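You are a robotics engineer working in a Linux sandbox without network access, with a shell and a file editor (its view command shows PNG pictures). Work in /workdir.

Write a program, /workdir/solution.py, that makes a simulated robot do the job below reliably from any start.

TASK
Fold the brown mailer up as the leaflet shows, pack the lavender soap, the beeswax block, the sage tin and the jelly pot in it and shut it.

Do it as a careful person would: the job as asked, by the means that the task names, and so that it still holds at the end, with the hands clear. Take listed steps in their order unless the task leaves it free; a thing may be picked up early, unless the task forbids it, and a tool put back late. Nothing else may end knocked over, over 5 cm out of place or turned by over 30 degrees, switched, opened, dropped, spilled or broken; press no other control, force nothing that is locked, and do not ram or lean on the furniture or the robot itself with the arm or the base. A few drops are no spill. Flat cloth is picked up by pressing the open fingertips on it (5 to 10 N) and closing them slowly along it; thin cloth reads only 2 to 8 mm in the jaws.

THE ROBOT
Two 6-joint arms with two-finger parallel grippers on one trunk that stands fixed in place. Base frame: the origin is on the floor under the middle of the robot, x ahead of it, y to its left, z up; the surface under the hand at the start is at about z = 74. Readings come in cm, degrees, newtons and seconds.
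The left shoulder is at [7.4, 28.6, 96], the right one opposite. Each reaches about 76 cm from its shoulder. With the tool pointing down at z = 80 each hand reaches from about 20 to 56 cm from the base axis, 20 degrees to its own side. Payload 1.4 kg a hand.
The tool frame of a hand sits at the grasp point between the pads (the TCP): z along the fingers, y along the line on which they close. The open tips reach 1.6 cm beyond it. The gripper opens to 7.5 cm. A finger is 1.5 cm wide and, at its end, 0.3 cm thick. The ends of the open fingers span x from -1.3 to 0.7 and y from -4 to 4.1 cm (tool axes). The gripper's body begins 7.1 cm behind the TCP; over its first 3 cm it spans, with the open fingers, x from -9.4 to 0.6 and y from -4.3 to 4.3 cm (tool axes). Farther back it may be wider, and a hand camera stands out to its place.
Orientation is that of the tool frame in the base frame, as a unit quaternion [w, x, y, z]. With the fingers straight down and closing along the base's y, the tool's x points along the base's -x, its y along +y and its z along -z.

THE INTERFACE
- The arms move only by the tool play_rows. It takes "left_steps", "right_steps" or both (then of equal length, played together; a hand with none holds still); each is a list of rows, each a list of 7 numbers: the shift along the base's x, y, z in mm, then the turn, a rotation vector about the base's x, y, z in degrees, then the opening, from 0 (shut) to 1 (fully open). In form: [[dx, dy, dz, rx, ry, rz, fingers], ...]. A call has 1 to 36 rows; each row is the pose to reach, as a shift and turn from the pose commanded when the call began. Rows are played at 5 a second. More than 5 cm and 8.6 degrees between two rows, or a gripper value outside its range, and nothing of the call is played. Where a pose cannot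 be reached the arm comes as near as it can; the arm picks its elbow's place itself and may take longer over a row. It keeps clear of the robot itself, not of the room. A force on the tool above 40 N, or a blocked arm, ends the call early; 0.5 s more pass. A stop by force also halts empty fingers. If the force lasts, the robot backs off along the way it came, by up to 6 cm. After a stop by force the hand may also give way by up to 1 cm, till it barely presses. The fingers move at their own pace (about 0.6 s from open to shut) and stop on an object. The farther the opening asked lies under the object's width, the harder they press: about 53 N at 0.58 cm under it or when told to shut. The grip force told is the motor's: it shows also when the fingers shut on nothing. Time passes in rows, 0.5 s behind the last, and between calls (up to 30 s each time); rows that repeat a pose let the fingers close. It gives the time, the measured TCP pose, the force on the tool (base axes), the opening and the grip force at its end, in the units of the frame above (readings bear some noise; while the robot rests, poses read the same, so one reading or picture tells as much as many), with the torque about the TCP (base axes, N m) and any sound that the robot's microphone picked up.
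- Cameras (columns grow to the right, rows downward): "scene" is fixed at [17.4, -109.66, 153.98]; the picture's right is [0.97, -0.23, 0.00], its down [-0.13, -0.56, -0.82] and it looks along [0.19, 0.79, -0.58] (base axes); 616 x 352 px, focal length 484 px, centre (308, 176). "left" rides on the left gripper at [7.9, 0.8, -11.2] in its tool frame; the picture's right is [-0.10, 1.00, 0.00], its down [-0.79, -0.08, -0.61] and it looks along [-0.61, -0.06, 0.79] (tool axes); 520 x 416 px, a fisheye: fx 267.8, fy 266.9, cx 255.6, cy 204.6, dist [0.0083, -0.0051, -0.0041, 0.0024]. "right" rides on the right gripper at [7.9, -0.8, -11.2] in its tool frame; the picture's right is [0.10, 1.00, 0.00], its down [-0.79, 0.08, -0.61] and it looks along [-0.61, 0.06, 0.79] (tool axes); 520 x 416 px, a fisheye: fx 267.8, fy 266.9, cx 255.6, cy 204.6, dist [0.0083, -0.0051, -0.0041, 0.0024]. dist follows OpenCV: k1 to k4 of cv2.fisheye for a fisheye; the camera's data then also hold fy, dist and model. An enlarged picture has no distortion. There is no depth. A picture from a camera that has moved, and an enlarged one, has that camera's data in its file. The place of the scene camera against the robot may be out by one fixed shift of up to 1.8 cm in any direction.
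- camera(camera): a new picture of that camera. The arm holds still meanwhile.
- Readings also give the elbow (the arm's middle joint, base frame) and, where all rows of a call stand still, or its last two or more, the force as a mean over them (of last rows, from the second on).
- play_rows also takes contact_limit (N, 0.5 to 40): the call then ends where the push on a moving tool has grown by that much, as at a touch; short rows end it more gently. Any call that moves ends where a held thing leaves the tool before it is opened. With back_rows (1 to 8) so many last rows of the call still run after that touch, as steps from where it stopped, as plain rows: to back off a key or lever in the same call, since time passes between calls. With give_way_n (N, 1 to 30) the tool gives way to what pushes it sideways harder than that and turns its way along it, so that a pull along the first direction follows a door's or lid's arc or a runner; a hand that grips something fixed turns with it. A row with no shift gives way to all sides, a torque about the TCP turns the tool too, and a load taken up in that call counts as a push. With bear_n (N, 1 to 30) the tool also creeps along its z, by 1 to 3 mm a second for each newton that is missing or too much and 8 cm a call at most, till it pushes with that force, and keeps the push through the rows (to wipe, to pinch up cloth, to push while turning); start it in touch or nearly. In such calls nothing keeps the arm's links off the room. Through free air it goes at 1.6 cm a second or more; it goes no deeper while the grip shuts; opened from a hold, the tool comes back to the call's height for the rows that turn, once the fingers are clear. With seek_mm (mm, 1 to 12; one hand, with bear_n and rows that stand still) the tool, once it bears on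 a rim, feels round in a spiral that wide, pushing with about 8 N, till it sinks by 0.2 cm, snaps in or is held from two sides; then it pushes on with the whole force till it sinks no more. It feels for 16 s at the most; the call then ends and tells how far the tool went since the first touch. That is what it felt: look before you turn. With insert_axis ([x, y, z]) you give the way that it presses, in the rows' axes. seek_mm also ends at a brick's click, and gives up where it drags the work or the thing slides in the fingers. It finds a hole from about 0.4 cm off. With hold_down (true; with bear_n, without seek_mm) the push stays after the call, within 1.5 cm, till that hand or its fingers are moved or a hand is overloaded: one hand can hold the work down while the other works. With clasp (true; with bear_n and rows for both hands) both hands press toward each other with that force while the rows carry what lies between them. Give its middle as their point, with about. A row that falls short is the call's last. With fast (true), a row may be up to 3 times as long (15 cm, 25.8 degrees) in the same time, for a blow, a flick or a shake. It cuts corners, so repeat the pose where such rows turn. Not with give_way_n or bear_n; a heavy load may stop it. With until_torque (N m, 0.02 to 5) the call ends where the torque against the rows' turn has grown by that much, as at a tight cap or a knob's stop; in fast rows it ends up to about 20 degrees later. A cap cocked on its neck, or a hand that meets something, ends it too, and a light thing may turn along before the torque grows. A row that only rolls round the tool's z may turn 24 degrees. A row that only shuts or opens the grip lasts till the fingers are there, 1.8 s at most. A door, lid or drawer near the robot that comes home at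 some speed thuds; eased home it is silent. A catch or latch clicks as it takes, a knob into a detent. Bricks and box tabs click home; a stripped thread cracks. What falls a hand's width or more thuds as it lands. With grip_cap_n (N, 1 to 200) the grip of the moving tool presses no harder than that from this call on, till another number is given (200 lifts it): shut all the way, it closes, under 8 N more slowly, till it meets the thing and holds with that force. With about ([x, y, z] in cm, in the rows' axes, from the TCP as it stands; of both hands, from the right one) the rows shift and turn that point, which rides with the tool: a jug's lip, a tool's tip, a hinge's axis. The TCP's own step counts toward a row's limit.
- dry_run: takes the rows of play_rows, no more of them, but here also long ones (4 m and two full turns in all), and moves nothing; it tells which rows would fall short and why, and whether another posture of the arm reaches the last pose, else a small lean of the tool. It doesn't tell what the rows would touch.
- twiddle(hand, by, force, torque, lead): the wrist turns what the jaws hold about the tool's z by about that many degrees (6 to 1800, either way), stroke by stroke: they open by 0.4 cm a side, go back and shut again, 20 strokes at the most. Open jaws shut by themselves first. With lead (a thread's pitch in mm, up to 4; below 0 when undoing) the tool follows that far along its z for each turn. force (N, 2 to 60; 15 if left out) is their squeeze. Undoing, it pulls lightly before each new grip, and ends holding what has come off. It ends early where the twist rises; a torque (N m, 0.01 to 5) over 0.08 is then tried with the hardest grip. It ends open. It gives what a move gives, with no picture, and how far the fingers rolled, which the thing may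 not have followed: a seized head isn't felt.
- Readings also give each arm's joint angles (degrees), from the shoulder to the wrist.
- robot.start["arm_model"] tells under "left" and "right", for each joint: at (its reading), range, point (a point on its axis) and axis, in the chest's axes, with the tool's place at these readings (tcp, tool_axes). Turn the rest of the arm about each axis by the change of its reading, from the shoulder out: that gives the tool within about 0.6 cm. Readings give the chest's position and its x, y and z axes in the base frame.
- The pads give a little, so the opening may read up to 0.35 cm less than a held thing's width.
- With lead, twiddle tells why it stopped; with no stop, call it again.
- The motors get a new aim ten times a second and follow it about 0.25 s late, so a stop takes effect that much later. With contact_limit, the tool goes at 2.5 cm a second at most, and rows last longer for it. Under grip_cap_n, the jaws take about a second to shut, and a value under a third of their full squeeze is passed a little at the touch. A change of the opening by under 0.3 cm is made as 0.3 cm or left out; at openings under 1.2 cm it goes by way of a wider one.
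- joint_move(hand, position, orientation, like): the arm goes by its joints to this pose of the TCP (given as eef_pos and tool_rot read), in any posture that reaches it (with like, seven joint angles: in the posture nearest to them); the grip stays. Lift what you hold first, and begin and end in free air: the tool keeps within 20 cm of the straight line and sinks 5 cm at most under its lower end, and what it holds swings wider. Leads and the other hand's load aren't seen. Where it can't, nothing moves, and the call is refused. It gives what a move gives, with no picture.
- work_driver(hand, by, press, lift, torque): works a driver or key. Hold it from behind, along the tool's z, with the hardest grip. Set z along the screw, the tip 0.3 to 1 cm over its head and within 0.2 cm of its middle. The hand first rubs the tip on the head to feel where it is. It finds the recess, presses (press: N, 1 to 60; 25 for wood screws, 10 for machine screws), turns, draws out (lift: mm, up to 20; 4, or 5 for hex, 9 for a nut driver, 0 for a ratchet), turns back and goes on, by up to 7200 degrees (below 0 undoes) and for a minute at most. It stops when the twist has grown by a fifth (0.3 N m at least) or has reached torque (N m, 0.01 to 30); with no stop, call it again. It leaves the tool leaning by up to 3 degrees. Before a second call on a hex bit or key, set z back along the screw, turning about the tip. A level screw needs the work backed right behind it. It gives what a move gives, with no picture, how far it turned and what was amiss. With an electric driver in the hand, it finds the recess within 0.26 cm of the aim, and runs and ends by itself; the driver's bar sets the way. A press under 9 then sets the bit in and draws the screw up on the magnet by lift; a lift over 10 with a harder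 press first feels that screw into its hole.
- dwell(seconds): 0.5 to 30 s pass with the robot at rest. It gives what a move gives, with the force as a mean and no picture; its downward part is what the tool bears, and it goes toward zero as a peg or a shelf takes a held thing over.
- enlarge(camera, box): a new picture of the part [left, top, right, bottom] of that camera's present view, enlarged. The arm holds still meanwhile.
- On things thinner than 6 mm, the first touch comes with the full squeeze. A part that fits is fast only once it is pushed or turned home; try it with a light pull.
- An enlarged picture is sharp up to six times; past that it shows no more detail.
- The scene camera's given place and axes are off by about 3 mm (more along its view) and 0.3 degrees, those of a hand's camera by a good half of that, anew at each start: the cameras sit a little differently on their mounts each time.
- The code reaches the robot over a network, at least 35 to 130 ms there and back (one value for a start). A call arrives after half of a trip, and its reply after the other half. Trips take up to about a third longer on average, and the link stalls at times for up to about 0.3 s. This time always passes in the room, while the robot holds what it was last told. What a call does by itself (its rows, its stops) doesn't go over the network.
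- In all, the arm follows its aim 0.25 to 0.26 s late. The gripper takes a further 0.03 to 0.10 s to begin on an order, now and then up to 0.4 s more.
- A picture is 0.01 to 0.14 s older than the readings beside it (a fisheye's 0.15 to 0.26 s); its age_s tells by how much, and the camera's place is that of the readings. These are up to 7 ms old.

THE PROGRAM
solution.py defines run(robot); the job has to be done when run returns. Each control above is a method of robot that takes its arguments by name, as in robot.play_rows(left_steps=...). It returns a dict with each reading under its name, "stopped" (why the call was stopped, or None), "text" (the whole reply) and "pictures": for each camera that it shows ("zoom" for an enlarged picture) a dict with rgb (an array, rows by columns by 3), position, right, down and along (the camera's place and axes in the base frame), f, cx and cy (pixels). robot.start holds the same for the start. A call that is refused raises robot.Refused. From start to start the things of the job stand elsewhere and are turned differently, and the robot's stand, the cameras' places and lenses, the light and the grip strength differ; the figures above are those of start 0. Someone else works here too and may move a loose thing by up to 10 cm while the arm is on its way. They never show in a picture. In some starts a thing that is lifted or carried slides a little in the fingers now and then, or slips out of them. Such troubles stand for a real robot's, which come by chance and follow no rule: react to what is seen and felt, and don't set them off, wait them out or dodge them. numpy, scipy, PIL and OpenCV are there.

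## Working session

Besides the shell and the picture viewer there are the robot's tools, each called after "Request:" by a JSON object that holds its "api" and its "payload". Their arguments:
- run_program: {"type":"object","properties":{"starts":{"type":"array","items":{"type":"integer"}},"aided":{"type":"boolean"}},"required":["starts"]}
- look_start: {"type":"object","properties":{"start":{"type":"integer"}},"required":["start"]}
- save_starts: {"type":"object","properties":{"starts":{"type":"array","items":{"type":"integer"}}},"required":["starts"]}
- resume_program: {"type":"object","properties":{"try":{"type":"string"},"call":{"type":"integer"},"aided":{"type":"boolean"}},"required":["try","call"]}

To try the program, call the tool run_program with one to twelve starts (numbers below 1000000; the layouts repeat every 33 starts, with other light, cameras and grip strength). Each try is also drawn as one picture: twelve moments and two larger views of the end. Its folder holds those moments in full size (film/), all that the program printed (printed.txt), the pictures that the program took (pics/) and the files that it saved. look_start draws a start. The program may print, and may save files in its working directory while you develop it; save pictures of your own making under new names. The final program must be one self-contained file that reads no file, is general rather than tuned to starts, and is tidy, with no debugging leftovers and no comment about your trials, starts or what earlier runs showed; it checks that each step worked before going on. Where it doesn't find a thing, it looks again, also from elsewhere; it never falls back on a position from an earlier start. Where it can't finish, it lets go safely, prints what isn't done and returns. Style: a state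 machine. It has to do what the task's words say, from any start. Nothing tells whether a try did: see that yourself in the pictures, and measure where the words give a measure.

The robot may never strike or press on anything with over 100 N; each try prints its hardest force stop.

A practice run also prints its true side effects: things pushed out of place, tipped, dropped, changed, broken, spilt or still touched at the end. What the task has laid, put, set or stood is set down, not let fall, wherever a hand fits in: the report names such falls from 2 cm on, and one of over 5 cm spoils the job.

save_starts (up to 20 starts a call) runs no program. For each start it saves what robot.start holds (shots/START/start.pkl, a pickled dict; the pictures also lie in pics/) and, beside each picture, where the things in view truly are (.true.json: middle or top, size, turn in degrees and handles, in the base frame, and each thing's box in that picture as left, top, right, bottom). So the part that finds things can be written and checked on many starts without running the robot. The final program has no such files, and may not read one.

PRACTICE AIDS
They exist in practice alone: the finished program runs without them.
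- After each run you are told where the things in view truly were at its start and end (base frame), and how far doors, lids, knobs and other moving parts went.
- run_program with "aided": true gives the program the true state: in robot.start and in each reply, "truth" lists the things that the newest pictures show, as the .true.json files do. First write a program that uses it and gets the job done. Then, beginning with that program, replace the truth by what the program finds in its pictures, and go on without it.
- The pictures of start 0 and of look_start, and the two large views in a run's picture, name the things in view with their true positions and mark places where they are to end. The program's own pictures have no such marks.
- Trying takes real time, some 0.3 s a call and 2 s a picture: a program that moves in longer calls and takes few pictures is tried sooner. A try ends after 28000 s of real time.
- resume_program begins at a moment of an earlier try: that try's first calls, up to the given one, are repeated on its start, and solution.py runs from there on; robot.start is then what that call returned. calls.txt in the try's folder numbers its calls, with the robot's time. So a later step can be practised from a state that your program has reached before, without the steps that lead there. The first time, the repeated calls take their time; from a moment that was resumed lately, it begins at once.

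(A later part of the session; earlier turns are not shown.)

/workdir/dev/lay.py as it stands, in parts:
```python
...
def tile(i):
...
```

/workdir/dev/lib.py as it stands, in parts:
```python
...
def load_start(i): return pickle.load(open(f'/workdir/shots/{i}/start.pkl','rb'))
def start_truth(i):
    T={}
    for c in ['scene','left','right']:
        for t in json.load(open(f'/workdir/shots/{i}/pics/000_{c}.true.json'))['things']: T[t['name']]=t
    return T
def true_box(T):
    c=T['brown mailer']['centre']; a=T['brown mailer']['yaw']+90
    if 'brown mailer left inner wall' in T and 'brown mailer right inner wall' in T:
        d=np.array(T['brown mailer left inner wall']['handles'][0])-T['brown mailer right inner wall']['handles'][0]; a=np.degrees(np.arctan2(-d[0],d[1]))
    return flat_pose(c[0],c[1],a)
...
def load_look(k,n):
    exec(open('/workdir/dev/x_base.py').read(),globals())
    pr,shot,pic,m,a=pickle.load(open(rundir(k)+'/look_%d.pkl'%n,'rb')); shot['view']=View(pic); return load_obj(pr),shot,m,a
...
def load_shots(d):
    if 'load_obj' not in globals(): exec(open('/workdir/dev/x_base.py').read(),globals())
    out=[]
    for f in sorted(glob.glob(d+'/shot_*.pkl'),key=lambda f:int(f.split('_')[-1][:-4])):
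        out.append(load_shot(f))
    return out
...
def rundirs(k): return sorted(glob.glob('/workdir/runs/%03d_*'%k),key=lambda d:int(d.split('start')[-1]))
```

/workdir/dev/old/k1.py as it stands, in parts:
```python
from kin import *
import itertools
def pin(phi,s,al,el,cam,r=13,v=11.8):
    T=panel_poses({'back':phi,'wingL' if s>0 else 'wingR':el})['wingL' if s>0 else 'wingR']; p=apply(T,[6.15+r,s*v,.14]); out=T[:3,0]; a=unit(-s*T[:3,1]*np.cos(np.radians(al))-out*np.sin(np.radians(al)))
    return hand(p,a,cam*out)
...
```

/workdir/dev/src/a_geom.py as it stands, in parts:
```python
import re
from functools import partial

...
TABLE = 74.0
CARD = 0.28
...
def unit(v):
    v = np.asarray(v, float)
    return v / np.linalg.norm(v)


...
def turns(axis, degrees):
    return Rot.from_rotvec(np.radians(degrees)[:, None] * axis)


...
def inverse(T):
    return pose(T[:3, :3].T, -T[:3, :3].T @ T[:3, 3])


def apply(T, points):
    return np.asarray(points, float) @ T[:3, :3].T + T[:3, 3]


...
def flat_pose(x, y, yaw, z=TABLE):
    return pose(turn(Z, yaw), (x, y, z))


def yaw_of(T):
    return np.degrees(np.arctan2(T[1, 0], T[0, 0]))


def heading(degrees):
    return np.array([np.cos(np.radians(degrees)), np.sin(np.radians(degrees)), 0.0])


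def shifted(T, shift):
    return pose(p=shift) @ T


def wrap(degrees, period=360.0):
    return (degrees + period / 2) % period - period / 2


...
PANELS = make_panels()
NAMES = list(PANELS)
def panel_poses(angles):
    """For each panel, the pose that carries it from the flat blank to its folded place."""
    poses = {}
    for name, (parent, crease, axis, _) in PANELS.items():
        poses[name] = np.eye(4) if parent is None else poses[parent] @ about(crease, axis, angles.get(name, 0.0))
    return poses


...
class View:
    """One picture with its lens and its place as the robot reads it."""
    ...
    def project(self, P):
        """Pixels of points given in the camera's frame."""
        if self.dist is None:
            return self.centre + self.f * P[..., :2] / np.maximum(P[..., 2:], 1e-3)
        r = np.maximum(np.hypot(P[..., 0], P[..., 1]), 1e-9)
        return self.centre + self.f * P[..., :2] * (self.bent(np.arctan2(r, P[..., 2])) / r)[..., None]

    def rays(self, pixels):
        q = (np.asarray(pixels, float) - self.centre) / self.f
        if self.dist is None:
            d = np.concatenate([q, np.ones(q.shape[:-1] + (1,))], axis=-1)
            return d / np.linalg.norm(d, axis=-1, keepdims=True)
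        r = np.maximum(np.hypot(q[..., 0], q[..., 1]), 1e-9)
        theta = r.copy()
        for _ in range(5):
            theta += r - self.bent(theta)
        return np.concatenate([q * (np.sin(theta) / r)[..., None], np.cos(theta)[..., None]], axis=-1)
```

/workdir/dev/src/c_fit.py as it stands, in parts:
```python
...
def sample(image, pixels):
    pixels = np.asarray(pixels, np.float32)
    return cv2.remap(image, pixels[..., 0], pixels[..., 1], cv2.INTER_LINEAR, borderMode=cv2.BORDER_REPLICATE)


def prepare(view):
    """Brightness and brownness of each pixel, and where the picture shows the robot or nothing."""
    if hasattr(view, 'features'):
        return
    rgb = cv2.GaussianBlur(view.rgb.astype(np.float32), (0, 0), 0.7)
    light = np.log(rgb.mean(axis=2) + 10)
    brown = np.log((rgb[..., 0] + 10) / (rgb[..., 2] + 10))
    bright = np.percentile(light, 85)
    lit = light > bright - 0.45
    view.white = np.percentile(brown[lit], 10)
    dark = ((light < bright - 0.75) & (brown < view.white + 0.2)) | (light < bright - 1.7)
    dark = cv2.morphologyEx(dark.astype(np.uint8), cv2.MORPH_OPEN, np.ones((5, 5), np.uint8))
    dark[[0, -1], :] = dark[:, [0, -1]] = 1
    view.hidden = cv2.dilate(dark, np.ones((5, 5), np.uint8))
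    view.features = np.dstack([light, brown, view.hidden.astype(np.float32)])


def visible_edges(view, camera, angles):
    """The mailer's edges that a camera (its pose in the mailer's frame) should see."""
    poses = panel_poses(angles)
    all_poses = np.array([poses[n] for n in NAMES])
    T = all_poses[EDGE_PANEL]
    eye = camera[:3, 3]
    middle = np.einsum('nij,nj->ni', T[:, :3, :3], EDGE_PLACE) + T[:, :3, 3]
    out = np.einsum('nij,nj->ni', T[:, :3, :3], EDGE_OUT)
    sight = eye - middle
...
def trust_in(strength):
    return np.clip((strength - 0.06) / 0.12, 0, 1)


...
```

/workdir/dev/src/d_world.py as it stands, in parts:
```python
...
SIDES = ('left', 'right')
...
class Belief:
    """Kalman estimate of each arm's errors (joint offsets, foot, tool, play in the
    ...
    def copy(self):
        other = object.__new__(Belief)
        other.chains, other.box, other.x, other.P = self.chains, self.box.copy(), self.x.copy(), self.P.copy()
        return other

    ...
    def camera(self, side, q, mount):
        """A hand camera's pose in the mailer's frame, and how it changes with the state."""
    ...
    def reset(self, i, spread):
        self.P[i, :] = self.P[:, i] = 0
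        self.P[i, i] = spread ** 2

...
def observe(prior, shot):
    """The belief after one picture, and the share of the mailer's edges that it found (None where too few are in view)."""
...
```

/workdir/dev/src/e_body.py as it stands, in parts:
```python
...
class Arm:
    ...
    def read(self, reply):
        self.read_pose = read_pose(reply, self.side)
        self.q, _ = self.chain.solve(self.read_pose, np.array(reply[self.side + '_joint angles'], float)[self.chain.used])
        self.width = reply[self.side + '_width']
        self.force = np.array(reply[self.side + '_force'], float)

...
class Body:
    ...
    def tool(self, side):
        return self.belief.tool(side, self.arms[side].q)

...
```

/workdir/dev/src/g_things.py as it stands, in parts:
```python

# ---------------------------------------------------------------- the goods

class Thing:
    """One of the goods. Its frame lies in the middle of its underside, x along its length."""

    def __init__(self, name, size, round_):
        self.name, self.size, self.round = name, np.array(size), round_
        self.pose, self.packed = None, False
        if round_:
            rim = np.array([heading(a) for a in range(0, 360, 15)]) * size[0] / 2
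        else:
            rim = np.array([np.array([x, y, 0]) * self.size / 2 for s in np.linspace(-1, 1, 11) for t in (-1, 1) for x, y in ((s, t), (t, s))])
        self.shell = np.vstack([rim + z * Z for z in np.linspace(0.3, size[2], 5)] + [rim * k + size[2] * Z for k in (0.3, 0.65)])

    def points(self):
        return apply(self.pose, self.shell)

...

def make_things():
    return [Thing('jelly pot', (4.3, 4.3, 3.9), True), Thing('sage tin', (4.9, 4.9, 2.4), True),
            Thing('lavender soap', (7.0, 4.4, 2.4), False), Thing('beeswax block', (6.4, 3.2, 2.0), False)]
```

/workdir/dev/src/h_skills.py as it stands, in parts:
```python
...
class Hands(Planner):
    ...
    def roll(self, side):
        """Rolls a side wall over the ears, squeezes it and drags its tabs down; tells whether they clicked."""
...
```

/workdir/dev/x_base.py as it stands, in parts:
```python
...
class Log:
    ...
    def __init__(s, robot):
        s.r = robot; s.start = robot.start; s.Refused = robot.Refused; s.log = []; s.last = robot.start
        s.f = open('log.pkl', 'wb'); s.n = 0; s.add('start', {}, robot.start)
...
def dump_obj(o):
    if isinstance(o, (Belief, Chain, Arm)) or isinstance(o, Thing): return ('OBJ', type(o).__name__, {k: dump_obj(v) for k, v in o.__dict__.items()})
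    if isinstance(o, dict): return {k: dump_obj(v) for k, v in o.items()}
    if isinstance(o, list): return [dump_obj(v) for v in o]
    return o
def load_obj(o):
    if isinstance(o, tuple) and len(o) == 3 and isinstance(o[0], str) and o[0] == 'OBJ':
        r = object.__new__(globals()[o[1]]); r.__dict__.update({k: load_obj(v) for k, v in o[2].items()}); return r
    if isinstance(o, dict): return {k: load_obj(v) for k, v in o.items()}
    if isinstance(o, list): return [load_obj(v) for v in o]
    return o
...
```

View /workdir/dev/m.png

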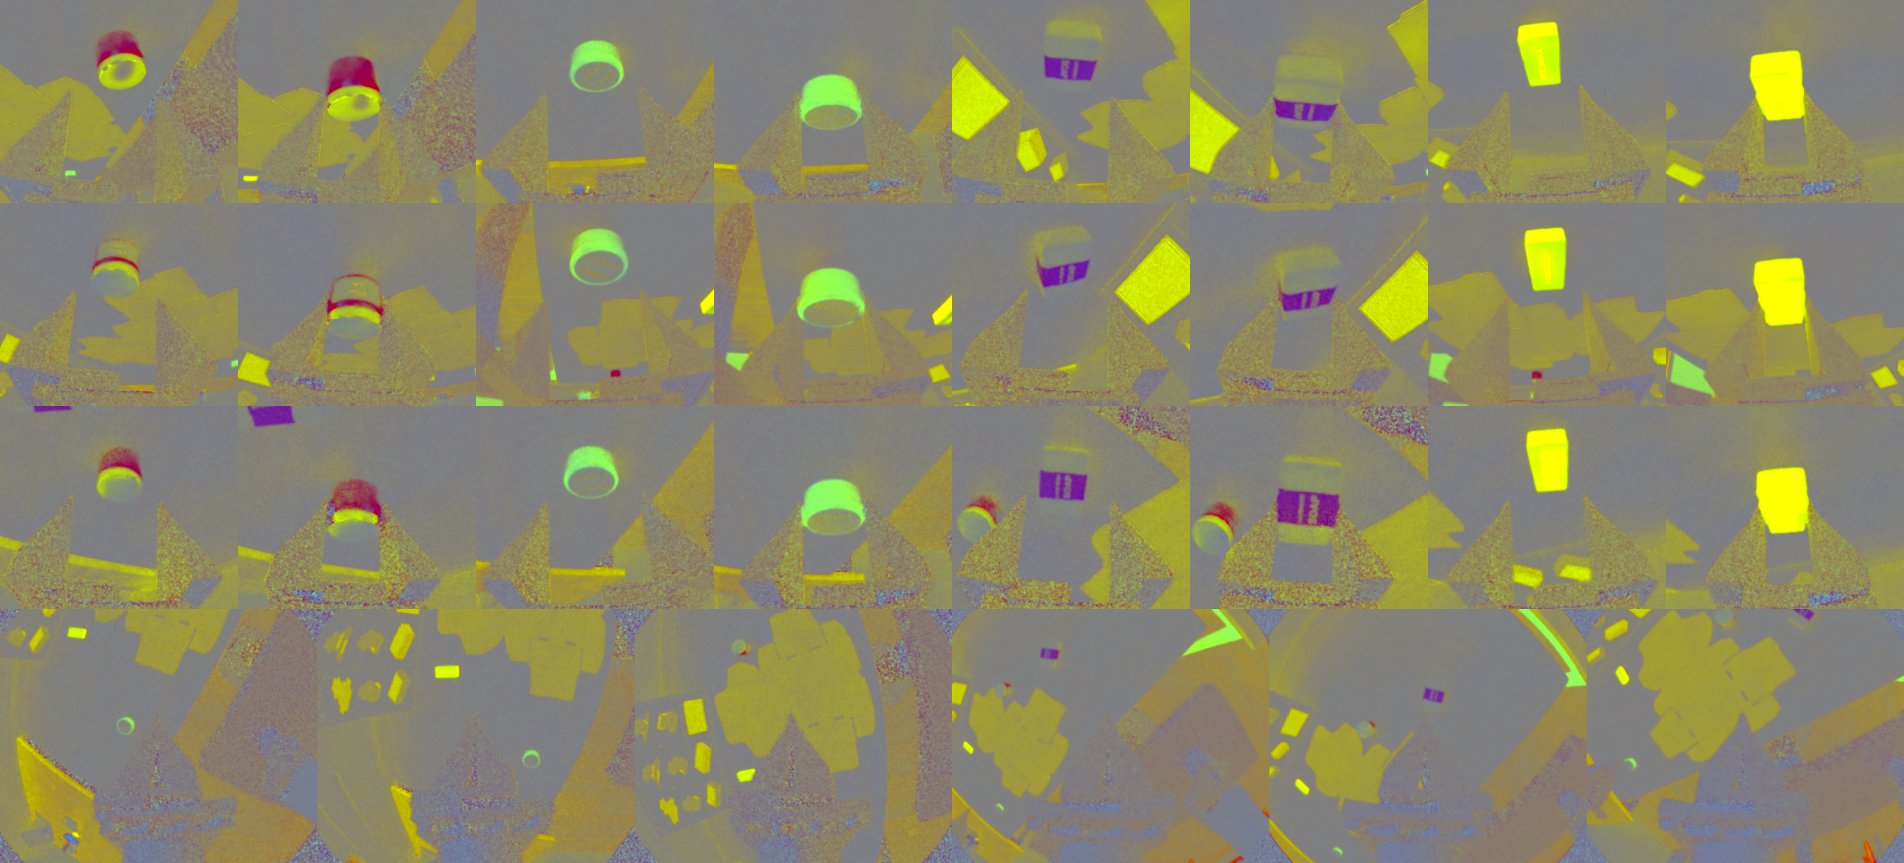

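```bash
cd /workdir/dev; python3 - <<'EOF'
p='src/c_fit.py'; s=open(p).read()
a=s.index('def prepare(view):'); b=s.index('def visible_edges')
s=s[:a]+'''def ramp(values, low, high):
    return np.clip((values - low) / (high - low), 0, 1)


def prepare(view):
    """Brightness, brownness and greenness of each pixel against the table's, and where the picture shows the robot or nothing."""
    if hasattr(view, 'features'):
        return
    rgb = cv2.GaussianBlur(view.rgb.astype(np.float32), (0, 0), 0.7) + 10
    red, green, blue = np.moveaxis(np.log(rgb), 2, 0)
    light, brown = np.log(rgb.mean(axis=2)), red - blue
    bright = np.percentile(light, 85)
    lit = light > bright - 0.45
    white = np.percentile(brown[lit], 10)
    dark = ((light < bright - 0.75) & (brown < white + 0.2)) | (light < bright - 1.7)
    dark = cv2.morphologyEx(dark.astype(np.uint8), cv2.MORPH_OPEN, np.ones((5, 5), np.uint8))
    dark[[0, -1], :] = dark[:, [0, -1]] = 1
    view.hidden = cv2.dilate(dark, np.ones((5, 5), np.uint8))
    view.features = np.dstack([light, brown, view.hidden.astype(np.float32)])
    colours = np.dstack([light, brown, green - (red + blue) / 2])
    view.colours = colours - np.median(colours[lit & (brown < np.percentile(brown[lit], 3) + 0.08)], axis=0)


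'''+s[b:]
s=s.replace('''    return np.clip((strength - 0.06) / 0.12, 0, 1)''','''    return ramp(strength, 0.06, 0.18)''')
open(p,'w').write(s)

p='src/g_things.py'; s=open(p).read()
s=s.replace('''class Thing:''','''def plum(brown, green):
    return ramp(0.25 * brown - green, 0.08, 0.15) * ramp(-green, -0.02, 0.04) * ramp(brown, 0.02, 0.12)


def sage(brown, green):
    return ramp(green - 0.3 * brown, 0.02, 0.12) * ramp(-brown, -0.7, -0.5)


def lavender(brown, green):
    return ramp(-green - 0.4 * brown, 0.06, 0.2)


def honey(brown, green):
    return ramp(brown, 0.55, 1.0) * ramp(green - 0.19 * brown, 0.02, 0.09)


def prism_edges(corners, low, high, step=0.6):
    """Samples (point, way along, normals of the two faces, way out) on the edges of an upright prism."""
    rows = []
    normals = [np.cross(unit(b - a), Z) for a, b in zip(corners, np.roll(corners, -1, axis=0))]
    for a, b, n, before in zip(corners, np.roll(corners, -1, axis=0), normals, np.roll(normals, 1, axis=0)):
        for p, q, m in ((a + low * Z, b + low * Z, -Z), (a + high * Z, b + high * Z, Z), (a + low * Z, a + high * Z, before)):
            count = max(1, round(np.linalg.norm(q - p) / step))
            rows += [(p + (k + 0.5) / count * (q - p), (q - p) / count, n, m, n + m) for k in range(count)]
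    return np.array(rows)


def painted(edges, face, out):
    """The same samples as the border of a colour on one of their faces."""
    return np.stack([edges[:, 0], edges[:, 1], edges[:, face], 0 * edges[:, 0], edges[:, out]], axis=1)


def circle(diameter):
    return np.array([heading(a) for a in range(0, 360, 15)]) * diameter / 2


def oblong(length, width):
    return np.array([(1, 1, 0), (-1, 1, 0), (-1, -1, 0), (1, -1, 0)]) * (length / 2, width / 2, 0)


class Thing:''')
a=s.index('    def __init__(self, name, size, round_):'); b=s.index('    def points(self):')
s=s[:a]+'''    def __init__(self, name, size, tint, tinted, plain=np.zeros((0, 5, 3))):
        """tinted: the edges at which its colour ends; plain: the other edges of its outline."""
        self.name, self.size, self.round, self.tint = name, np.array(size), size[0] == size[1], tint
        self.edges, self.tinted = np.vstack([tinted, plain]), np.arange(len(tinted) + len(plain)) < len(tinted)
        rim = prism_edges(circle(size[0]) if self.round else oblong(*size[:2]), 0, 0)[:, 0]
        self.shell = np.unique(np.vstack([rim + z * Z for z in np.linspace(0.3, size[2], 5)] + [rim * k + size[2] * Z for k in (0.3, 0.65)]), axis=0)
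        self.pose = None

    def likeness(self, view, poses, reach):
        """For each of its poses (camera's frame), how well the picture bears out its colour's border and its outline."""
        points, along, first, second, out = np.einsum('kij,mnj->nkmi', poses[:, :3, :3], self.edges, optimize=True)
        points = points + poses[:, None, :3, 3]
        across = np.cross(along, points)
        length = np.linalg.norm(across, axis=2) + 1e-9
        weights = length * (((first * points).sum(axis=2) < 0) != ((second * points).sum(axis=2) < 0))
        across *= (np.sign((across * out).sum(axis=2)) * reach / view.f[0] * np.linalg.norm(points, axis=2) / length)[..., None]
        soft = cv2.GaussianBlur(view.colours, (0, 0), 0.8)
        image = cv2.GaussianBlur(np.dstack([view.colours, self.tint(soft[..., 1], soft[..., 2])]), (0, 0), reach / 2.5)
        step = sample(image, view.project(points - across)) - sample(image, view.project(points + across))
        values = np.where(self.tinted, step[..., 3], ramp(np.abs(step[..., :3]) @ (0.7, 1, 2), 0.05, 0.4))
        shares = [(values * weights)[:, k].sum(axis=1) / (weights[:, k].sum(axis=1) + 1e-9) for k in (self.tinted, ~self.tinted) if k.any()]
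        return np.mean(shares, axis=0)

    def fit(self, view, camera, guess, shift, rise, degrees):
        """Its pose near a guess (both in the camera pose's frame of reference), and how well it fits."""
        random, best = np.random.default_rng(0), np.zeros((1, 4))
        spread = np.array([shift, shift, rise, 0 if self.round else degrees])
        pixels = view.f[0] / np.linalg.norm(guess[:3, 3] - camera[:3, 3])
        for count, scale, reach in ((400, 1.0, 0.45), (200, 0.3, 0.25), (120, 0.1, 0.12), (80, 0.04, 0.12)):
            draws = np.vstack([best, best[random.integers(len(best), size=count)] + scale * random.normal(size=(count, 4))])
            poses = np.tile(np.eye(4), (len(draws), 1, 1))
            poses[:, :3, :3], poses[:, :3, 3] = turns(Z, draws[:, 3] * spread[3]).as_matrix(), draws[:, :3] * spread[:3]
            scores = self.likeness(view, inverse(camera) @ guess @ poses, max(reach * pixels, 1.8))
            order = np.argsort(0.01 * draws[:, 2] ** 2 - scores)
            best = draws[order[:8]]
        return guess @ poses[order[0]], scores[order[0]]

    def sightings(self, view, camera):
        """Poses on the table (base frame) at which the picture may show it, with their scores."""
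        soft = cv2.GaussianBlur(view.colours, (0, 0), 1.2)
        glow = cv2.GaussianBlur(self.tint(soft[..., 1], soft[..., 2]) * ramp(soft[..., 0], -1.9, -1.5), (0, 0), 5)
        rows, columns = np.nonzero((glow == cv2.dilate(glow, np.ones((25, 25), np.uint8))) & (glow > 0.04))
        found = []
        for k in np.argsort(-glow[rows, columns]):
            ray = camera[:3, :3] @ view.rays([columns[k], rows[k]])
            place = camera[:3, 3] + ray * (TABLE + self.size[2] / 2 - camera[2, 3]) / min(ray[2], -1e-3)
            if WORK_AREA[0] < place[0] < WORK_AREA[1] and abs(place[1]) < WORK_AREA[2] and ray[2] < -0.45 and len(found) < 4:
                found.append(self.fit(view, camera, flat_pose(*place[:2], 0), 1.3, 0.0, 90))
        return found

'''+s[b:]
a=s.index('def make_things():')
s=s[:a]+'''def make_things():
    jar, lid = prism_edges(circle(4.1), 0, 3.0), prism_edges(circle(4.3), 3.0, 3.9)
    band, bar = prism_edges(oblong(3.0, 4.4), 0, 2.4), prism_edges(oblong(6.9, 4.3), 0, 2.35)
    ends = band[:, 2:4, 0] != 0
    return [Thing('jelly pot', (4.3, 4.3, 3.9), plum, painted(jar[jar[:, 3, 2] != 0], 2, 3), np.vstack([jar[jar[:, 3, 2] < 1], lid[lid[:, 3, 2] > -1]])),
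            Thing('sage tin', (4.9, 4.9, 2.4), sage, prism_edges(circle(4.85), 0, 2.4)),
            Thing('lavender soap', (7.0, 4.4, 2.4), lavender,
                  np.vstack([band[~ends.any(axis=1)], painted(band[ends[:, 0]], 3, 2), painted(band[ends[:, 1]], 2, 3)]), bar[np.abs(bar[:, 0, 0]) > 1.5]),
            Thing('beeswax block', (6.4, 3.2, 2.0), honey, prism_edges(oblong(6.4, 3.2), 0, 2.0))]
'''
s=s.replace('''# ---------------------------------------------------------------- the goods
''','''# ---------------------------------------------------------------- the goods

WORK_AREA = 10, 78, 62

''')
open(p,'w').write(s)
p='src/a_geom.py'; s=open(p).read()
s=s.replace("theta = r.copy()","theta = np.array(r)")
open(p,'w').write(s)
p='x_base.py'; s=open(p).read()
s=s.replace("""    if isinstance(o, (Belief, Chain, Arm)) or isinstance(o, Thing): return""","""    if isinstance(o, Thing): return ('THING', o.name, {k: v for k, v in o.__dict__.items() if k not in ('tint', 'edges', 'tinted', 'shell')})
    if isinstance(o, (Belief, Chain, Arm)): return""")
s=s.replace("""def load_obj(o):
""","""def load_obj(o):
    if isinstance(o, tuple) and len(o) == 3 and isinstance(o[0], str) and o[0] == 'THING':
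        r = [t for t in make_things() if t.name == o[1]][0]; r.__dict__.update(o[2]); return r
""")
open(p,'w').write(s)
EOF
cat > t.py <<'EOF'
from lib import *
import time
G=make_things(); rows=[]
def outline(im,view,g,T):
    E=g.edges; P=apply(T,E[:,0]); v=((E[:,2]@T[:3,:3].T*P).sum(1)<0)!=((E[:,3]@T[:3,:3].T*P).sum(1)<0)
    for p,t in zip(view.project(P[v]),g.tinted[v]): cv2.circle(im,tuple(int(x) for x in ((p+.5)*2-.5)*16),20,(0,255,0) if t else (255,0,0),-1,cv2.LINE_AA,4)
    return view.project(apply(T,[0,0,g.size[2]/2]))*2
np.set_printoptions(precision=2)
for d in rundirs(73):
    r=[]; o=[]
    for s in load_shots(d):
        if s['tag']=='survey': continue
        v=s['view']; prepare(v); g=[g for g in G if g.name in s['tag']][0]; t=s['truth'][g.name]; C=s['belief'].tool(s['side'],s['q'])@s['mount']
        T0=flat_pose(*t['centre'][:2],t['yaw'],t['centre'][2]-g.size[2]/2); t0=time.time(); T,sc=g.fit(v,C,shifted(T0,[.6,-.5,0]),1.0,.5,8)
        o.append('%s %.2f %s'%(g.name[0],sc,np.round(T[:3,3]-T0[:3,3],1)))
        im=cv2.resize(v.rgb[...,::-1],None,fx=2,fy=2,interpolation=cv2.INTER_CUBIC); c=outline(im,v,g,inverse(C)@T); r.append(cv2.getRectSubPix(im,(236,250),tuple(map(float,c))))
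    print(d[-7:],*o,'%.2fs'%(time.time()-t0))
    if len(r)==8: rows.append(np.hstack(r))
cv2.imwrite('m.png',np.vstack(rows))
EOF
python3 t.py
```

```text
_start1 j 0.59 [-0.6 -0.3 -0.8] j 0.71 [-0.2  0.4 -0.2] s 0.55 [ 0.1  0.3 -0.8] s 0.41 [-0.   0.1 -0.2] 0.06s
_start6 j 0.76 [-0.3 -0.  -0.8] j 0.86 [ 0.6  0.3 -0.1] s 0.45 [ 0.8  0.1 -0.5] s 0.39 [ 0.6  0.2 -0.1] l 0.42 [ 0.   0.1 -0.4] l 0.45 [ 0.1  0.3 -0.3] b 0.92 [1.6 0.5 0.6] 0.04s
_start9 j 0.61 [-0.2  0.2 -0.7] j 0.79 [ 0.1  0.6 -0.2] s 0.57 [-0.1  1.1 -0. ] s 0.50 [0.  1.2 0. ] l 0.44 [ 0.2 -0.5 -0.5] l 0.42 [ 0.1 -0.3 -0.6] 0.05s
start12 j 0.82 [-0.8  0.4 -0.4] j 0.76 [-0.6  0.5 -0.4] s 0.57 [-0.6  1.3 -0.2] s 0.49 [-0.3  1.2 -0. ] l 0.48 [ 0.1  0.3 -0.5] l 0.56 [ 0.1  0.5 -0.3] b 0.82 [ 0.4 -0.1 -0.8] b 0.84 [ 0.3 -0.1 -0.3] 0.04s
start19 j 0.57 [ 0.4  0.3 -0.3] j 0.77 [ 0.3  0.7 -0.3] s 0.53 [ 0.5  0.4 -0.4] s 0.39 [ 0.4 -0.  -0.2] l 0.38 [ 0.9 -0.6  0.1] l 0.38 [ 0.7 -0.8 -0.2] b 0.86 [ 0.4 -0.6 -0.8] b 0.88 [ 0.4 -0.2 -0.3] 0.04s
start25 j 0.62 [ 0.6 -1.5 -0.9] j 0.74 [ 0.9 -1.8 -1.1] s 0.53 [-0.3  1.1 -0.1] s 0.44 [-0.1  0.9 -0.1] l 0.51 [ 0.5 -0.3 -0.9] l 0.59 [ 0.  -0.  -0.6] b 0.91 [ 1.   0.3 -0.9] b 0.83 [ 0.6 -0.3 -0.2] 0.04s
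```

View /workdir/dev/m.png

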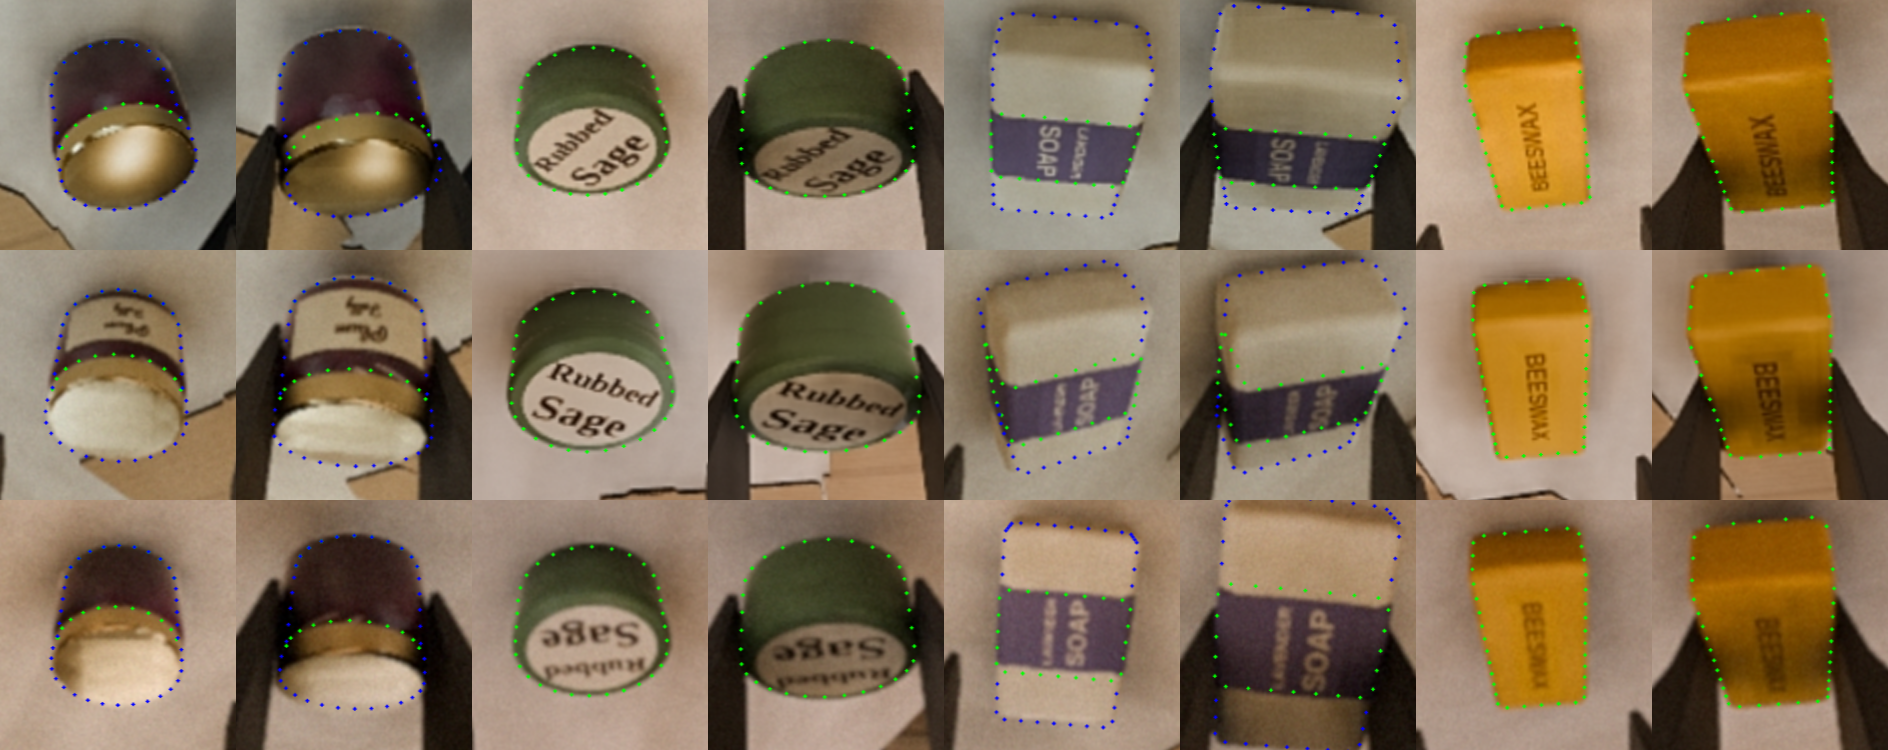

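```bash
cd /workdir/dev; python3 - <<'EOF'
p='src/g_things.py'; s=open(p).read()
s=s.replace("prism_edges(circle(4.1), 0, 3.0), prism_edges(circle(4.3), 3.0, 3.9)","prism_edges(circle(3.95), 0.1, 3.0), prism_edges(circle(4.2), 3.0, 3.85)")
s=s.replace("prism_edges(oblong(3.0, 4.4), 0, 2.4), prism_edges(oblong(6.9, 4.3), 0, 2.35)","prism_edges(oblong(2.95, 4.3), 0.1, 2.38), prism_edges(oblong(6.8, 4.2), 0.1, 2.3)")
s=s.replace("prism_edges(circle(4.85), 0, 2.4)","prism_edges(circle(4.75), 0.08, 2.38)")
s=s.replace("prism_edges(oblong(6.4, 3.2), 0, 2.0)","prism_edges(oblong(6.28, 3.08), 0.06, 1.94)")
open(p,'w').write(s)
EOF
python3 t.py; cp t.py tg.py; cat > t.py <<'EOF'
from lib import *
import time
G=make_things(); np.set_printoptions(precision=2)
R={g.name:([],[],[]) for g in G}
def test(v,C,T,tag):
    prepare(v)
    for g in G:
        if g.name not in T: continue
        t=T[g.name]; f=g.sightings(v,C); P=apply(inverse(C),t['centre']); px=v.project(P); hit=False
        for pose_,sc in f:
            d=np.linalg.norm(pose_[:2,3]-t['centre'][:2])
            if d<3+.1*np.linalg.norm(P): R[g.name][0].append(round(sc,2)); hit=True
            else: R[g.name][1].append((round(float(sc),2),tag,*pose_[:2,3].round().tolist()))
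        if not hit and 40<px[0]<480 and 20<px[1]<165 and np.linalg.norm(P)<60: R[g.name][2].append(tag)
t0=time.time()
for d in rundirs(73):
    T=start_truth(int(d.split('start')[-1]))
    for s in load_shots(d)[:6]: test(s['view'],s['belief'].tool(s['side'],s['q'])@s['mount'],T,d[-2:]+'/%d'%s['n'])
for i in range(33):
    for c in SIDES:
        v=View(load_start(i)['pictures'][c]); test(v,v.read_pose,start_truth(i),'%d%s'%(i,c[0]))
print(time.time()-t0)
for k,(a,b,m) in R.items(): print(k,len(a),np.percentile(a,[0,5,15,30,50,90]),'\n  false',len(b),sorted(b)[::-1][:6],'\n  missed',m)
EOF
python3 t.py
```

```text
_start1 j 0.60 [-0.7 -0.6 -0.6] j 0.73 [-0.4  0.2 -0.1] s 0.55 [-0.2  0.2 -0.5] s 0.41 [-0.3  0.1  0. ] 0.06s
_start6 j 0.78 [-0.6 -0.1 -0.6] j 0.85 [0.1 0.2 0.2] s 0.46 [ 0.5  0.2 -0.2] s 0.39 [0.3 0.3 0. ] l 0.41 [-0.2 -0.  -0.1] l 0.41 [ 0.   0.3 -0.3] b 0.95 [1.3 0.3 0.9] 0.04s
_start9 j 0.62 [-0.4  0.  -0.4] j 0.79 [-0.2  0.4 -0. ] s 0.58 [-0.1  0.8  0.2] s 0.51 [0.  0.8 0.3] l 0.43 [ 0.  -0.1 -0.1] l 0.41 [-0.2 -0.  -0.3] 0.05s
start12 j 0.82 [-0.7  0.1 -0.1] j 0.77 [-0.5  0.1 -0.1] s 0.57 [-0.5  0.9  0.2] s 0.48 [-0.3  0.8  0.2] l 0.47 [ 0.   0.1 -0.4] l 0.54 [-0.1  0.2 -0.1] b 0.92 [ 0.2 -0.1 -0.6] b 0.79 [ 0.1  0.  -0.1] 0.04s
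start19 j 0.57 [ 0.3  0.1 -0.1] j 0.76 [0.1 0.3 0. ] s 0.53 [ 0.5  0.7 -0.1] s 0.39 [ 0.3  0.2 -0. ] l 0.40 [ 0.9 -0.5  0.2] l 0.36 [ 0.2 -0.5  0.1] b 0.86 [ 0.4 -0.3 -0.5] b 0.90 [0.4 0.3 0. ] 0.04s
start25 j 0.65 [ 0.5 -1.2 -0.7] j 0.72 [ 0.7 -1.3 -0.8] s 0.53 [-0.2  0.8  0.1] s 0.44 [-0.1  0.6  0.1] l 0.51 [ 0.4 -0.4 -0.9] l 0.57 [-0.  -0.1 -0.5] b 0.87 [ 0.5  0.5 -0.3] b 0.79 [ 0.3 -0.1 -0. ] 0.04s
32.54457211494446
jelly pot 66 [0.3 0.4 0.5 0.5 0.7 0.9] 
  false 91 [(0.59, '14l', 28.0, 51.0), (0.58, '14l', 28.0, 51.0), (0.51, 't1/7', 63.0, -37.0), (0.51, 't1/3', 64.0, -39.0), (0.47, '14r', 25.0, 30.0), (0.44, '31r', 19.0, 25.0)] 
  missed ['t1/10', '12/10', '19/12', '25/11']
sage tin 79 [0.1 0.1 0.2 0.3 0.4 0.5] 
  false 116 [(0.59, 't9/12', 22.0, -57.0), (0.57, '12/14', 11.0, -60.0), (0.47, 't9/10', 16.0, -61.0), (0.38, '29r', 51.0, -61.0), (0.38, '25/13', 18.0, -62.0), (0.36, '9l', 19.0, -11.0)] 
  missed ['16l']
lavender soap 68 [0.2 0.3 0.3 0.4 0.4 0.5] 
  false 25 [(0.45, '16l', 25.0, -26.0), (0.43, '5l', 21.0, -24.0), (0.41, '2l', 23.0, -24.0), (0.4, '16r', 23.0, 15.0), (0.39, '21r', 21.0, 0.0), (0.39, '17l', 23.0, -17.0)] 
  missed []
beeswax block 75 [0.1 0.2 0.3 0.4 0.4 0.7] 
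  false 21 [(0.6, '13r', 32.0, 19.0), (0.16, '6r', 24.0, -45.0), (0.13, '6r', 23.0, -50.0), (0.11, '21l', 23.0, -7.0), (0.09, '25/15', 74.0, 3.0), (0.08, '8l', 19.0, -25.0)] 
  missed []
```

```bash
cd /workdir/dev; python3 - <<'EOF'
p='src/c_fit.py'; s=open(p).read()
s=s.replace('''+ 0.08)], axis=0)
''','''+ 0.08)], axis=0)
    light, brown, green = np.moveaxis(cv2.GaussianBlur(view.colours, (0, 0), 1.2), 2, 0)
    plain = ramp(np.abs(green - 0.12 * brown), 0.08, 0.04) * (1 - view.hidden)
    tan = ramp(brown + 0.25 * light, 0.14, 0.28)
    view.bare = plain * (1 - tan) * ramp(light, -0.85, -0.55)
    view.card = plain * tan * ramp(brown, 1.1, 0.9) * ramp(light, -1.6, -1.2)
''')
s+='''

def make_rims(step=3.0):
    """The panels' outlines, with points enough to bend in a fisheye picture."""
    rims = {}
    for name, (_, _, _, outline) in PANELS.items():
        points = [np.linspace(a, b, 1 + int(np.linalg.norm(b - a) / step), endpoint=False) for a, b in zip(outline, np.roll(outline, -1, axis=0))]
        rims[name] = np.insert(np.vstack(points), 2, CARD / 2, axis=1)
    return rims


RIMS = make_rims()


def search_mailer(sights, angles, guess, shift, degrees):
    """The pose on the table, this near a guess, at which the mailer's silhouette covers card and is ringed by
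    none in these (view, camera pose) pairs; and the share of the silhouette that is card."""
    poses = panel_poses(angles)
    points = np.vstack([apply(poses[name], RIMS[name]) for name in NAMES])
    ends = np.cumsum([len(RIMS[name]) for name in NAMES])[:-1]
    maps = [cv2.resize(view.card - view.bare, None, fx=0.25, fy=0.25, interpolation=cv2.INTER_AREA) for view, _ in sights]

    def cover(x):
        inside, ring, whole = 0.0, 0.0, 1e-9
        for (view, camera), card in zip(sights, maps):
            mask = np.zeros(card.shape, np.uint8)
            for rim in np.split((4 * view.project(apply(inverse(camera) @ flat_pose(*x), points)) - 6).astype(np.int32), ends):
                cv2.fillPoly(mask, [rim], 1, shift=4)
            inside += card[mask > 0].sum()
            whole += np.abs(card[mask > 0]).sum()
            ring += card[cv2.dilate(mask, np.ones((7, 7), np.uint8)) > mask].sum()
        return inside - 1.5 * ring, inside / whole

    centre = np.r_[guess[:2, 3], yaw_of(guess)]
    axes = [c + np.linspace(-reach, reach, 1 + 2 * round(reach / step)) for c, reach, step in zip(centre, (shift, shift, degrees), (5, 5, 15))]
    found = []
    for x in sorted(itertools.product(*axes), key=cover)[-8:]:
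        for step in (2.5, 2.5, 1.2, 1.2, 0.6, 0.6, 0.3):
            for move in step * np.diag([1, 1, 3]):
                x = max((x + k * move for k in (0, 1, -1)), key=cover)
        found.append(x)
    best = max(found, key=cover)
    return flat_pose(*best), (1 + cover(best)[1]) / 2
'''
open(p,'w').write(s)
p='src/a_geom.py'; s=open(p).read()
s=s.replace("import re\n","import itertools\nimport re\n")
open(p,'w').write(s)
p='src/g_things.py'; s=open(p).read()
s=s.replace('''            if WORK_AREA[0] < place[0] < WORK_AREA[1] and abs(place[1]) < WORK_AREA[2] and ray[2] < -0.45 and len(found) < 4:
                found.append(self.fit(view, camera, flat_pose(*place[:2], 0), 1.3, 0.0, 90))
''','''            if WORK_AREA[0] < place[0] < WORK_AREA[1] and abs(place[1]) < WORK_AREA[2] and ray[2] < -0.45 and len(found) < 4:
                ring = view.project(apply(inverse(camera), place + np.vstack([circle(self.size[0] + d) for d in (3, 6)])))
                ground = ramp(sample(view.bare + view.card, ring[None]).mean(), 0.4, 0.75)
                if ground > 0:
                    place, score = self.fit(view, camera, flat_pose(*place[:2], 0), 1.3, 0.03 * view.f[0] / 10, 90)
                    found.append((place, score * ground))
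''')
s=s.replace("0.03 * view.f[0] / 10","0.8")
open(p,'w').write(s)
EOF
python3 t.py; cp t.py tg2.py; cat > t.py <<'EOF'
from lib import *
import time
ims=[]
for d in rundirs(73):
    B=true_box(start_truth(int(d.split('start')[-1]))); S=load_shots(d)[:6]; b=Belief(S[0]['belief'].chains)
    for s in S: prepare(s['view'])
    ims.append(np.hstack([np.dstack([s['view'].bare,s['view'].bare*0+s['view'].hidden*.3,s['view'].card])[::2,::2]*255 for s in S]))
    for s in (S[2],S[5]):
        t0=time.time(); T,sh=search_mailer([(s['view'],b.tool(s['side'],s['q'])@s['mount'])],b.angles,flat_pose(38,0,0),20,180); t1=time.time()-t0
        c=b.copy(); c.box=T
        for i,sp in((36,2),(37,2),(41,.07)): c.reset(i,sp)
        c,share=observe(c,s)
        print(d[-7:],T[:2,3]-B[:2,3],'%.1f %.2f %.1fs'%(wrap(yaw_of(T)-yaw_of(B)),sh,t1),c.box[:2,3]-B[:2,3],'%.1f'%wrap(yaw_of(c.box)-yaw_of(B)),share and round(share,2))
cv2.imwrite('m.png',np.vstack(ims[::2]))
EOF
python3 t.py
```

```text
27.337865352630615
jelly pot 66 [0.1 0.1 0.4 0.6 0.7 0.8] 
  false 78 [(0.52, 't1/7', 63.0, -38.0), (0.51, 't1/3', 64.0, -39.0), (0.49, '14l', 28.0, 51.0), (0.43, '14l', 28.0, 45.0), (0.42, '30l', 48.0, -17.0), (0.42, '12/7', 53.0, -17.0)] 
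  missed ['t1/10', '12/10', '19/12', '25/11']
sage tin 77 [0.  0.  0.2 0.3 0.4 0.5] 
  false 76 [(0.43, 't9/10', 16.0, -61.0), (0.31, '14r', 24.0, -30.0), (0.25, '26r', 23.0, -41.0), (0.23, '5r', 23.0, -48.0), (0.22, '13l', 20.0, -28.0), (0.21, 't9/12', 21.0, -57.0)] 
  missed []
lavender soap 69 [0.  0.1 0.3 0.4 0.4 0.5] 
  false 19 [(0.41, '16l', 25.0, -26.0), (0.4, '16r', 23.0, 14.0), (0.37, '16r', 25.0, -40.0), (0.36, '5r', 23.0, -40.0), (0.36, '11l', 52.0, -38.0), (0.35, '26r', 25.0, -33.0)] 
  missed []
beeswax block 75 [0.1 0.1 0.2 0.4 0.4 0.8] 
  false 18 [(0.1, '13r', 31.0, 18.0), (0.08, '6r', 24.0, -45.0), (0.07, '8r', 22.0, -41.0), (0.06, '25/13', 74.0, 3.0), (0.05, '2r', 23.0, -41.0), (0.05, '25/9', 74.0, 3.0)] 
  missed []
_start1 [-0.4 -4.6] -2.5 0.99 0.4s [-0.7 -2.5] -4.2 0.99
_start1 [-0.4  1.6] -0.7 0.98 0.4s [-0.2  0.4] -0.3 0.99
_start6 [-2.1 -0.5] -0.9 0.93 0.4s [-0.8 -0.2] -1.0 0.92
_start6 [2.  2.3] 1.2 0.99 0.4s [-0.1  1.4] -0.2 0.98
_start9 [-1.6 -0.8] 0.3 0.95 0.4s [-0.6 -0.2] -0.8 0.99
_start9 [1.2 0.9] -3.3 0.99 0.4s [ 0.6 -0.1] -3.4 0.99
start12 [ 1.8 -1.6] 2.5 0.98 0.4s [ 0.9 -1.5] 3.7 0.96
start12 [1.1 1.5] -3.5 0.98 0.4s [0.4 0.7] -1.9 0.97
start19 [-2.3 -1.8] -0.5 0.95 0.4s [-1.2 -0.8] -2.3 0.99
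start19 [ 0.2 -0.2] -2.6 0.93 0.4s [0.5 0.5] -1.9 0.97
start25 [-0.9 -0.8] -1.1 0.98 0.4s [-0.3 -0.3] -0.8 0.79
start25 [-2.2 -0.5] 1.6 0.96 0.4s [-1.  0.] 1.9 0.98[ WARN:0@6.860] global loadsave.cpp:1063 imwrite_ Unsupported depth image for selected encoder is fallbacked to CV_8U.
```

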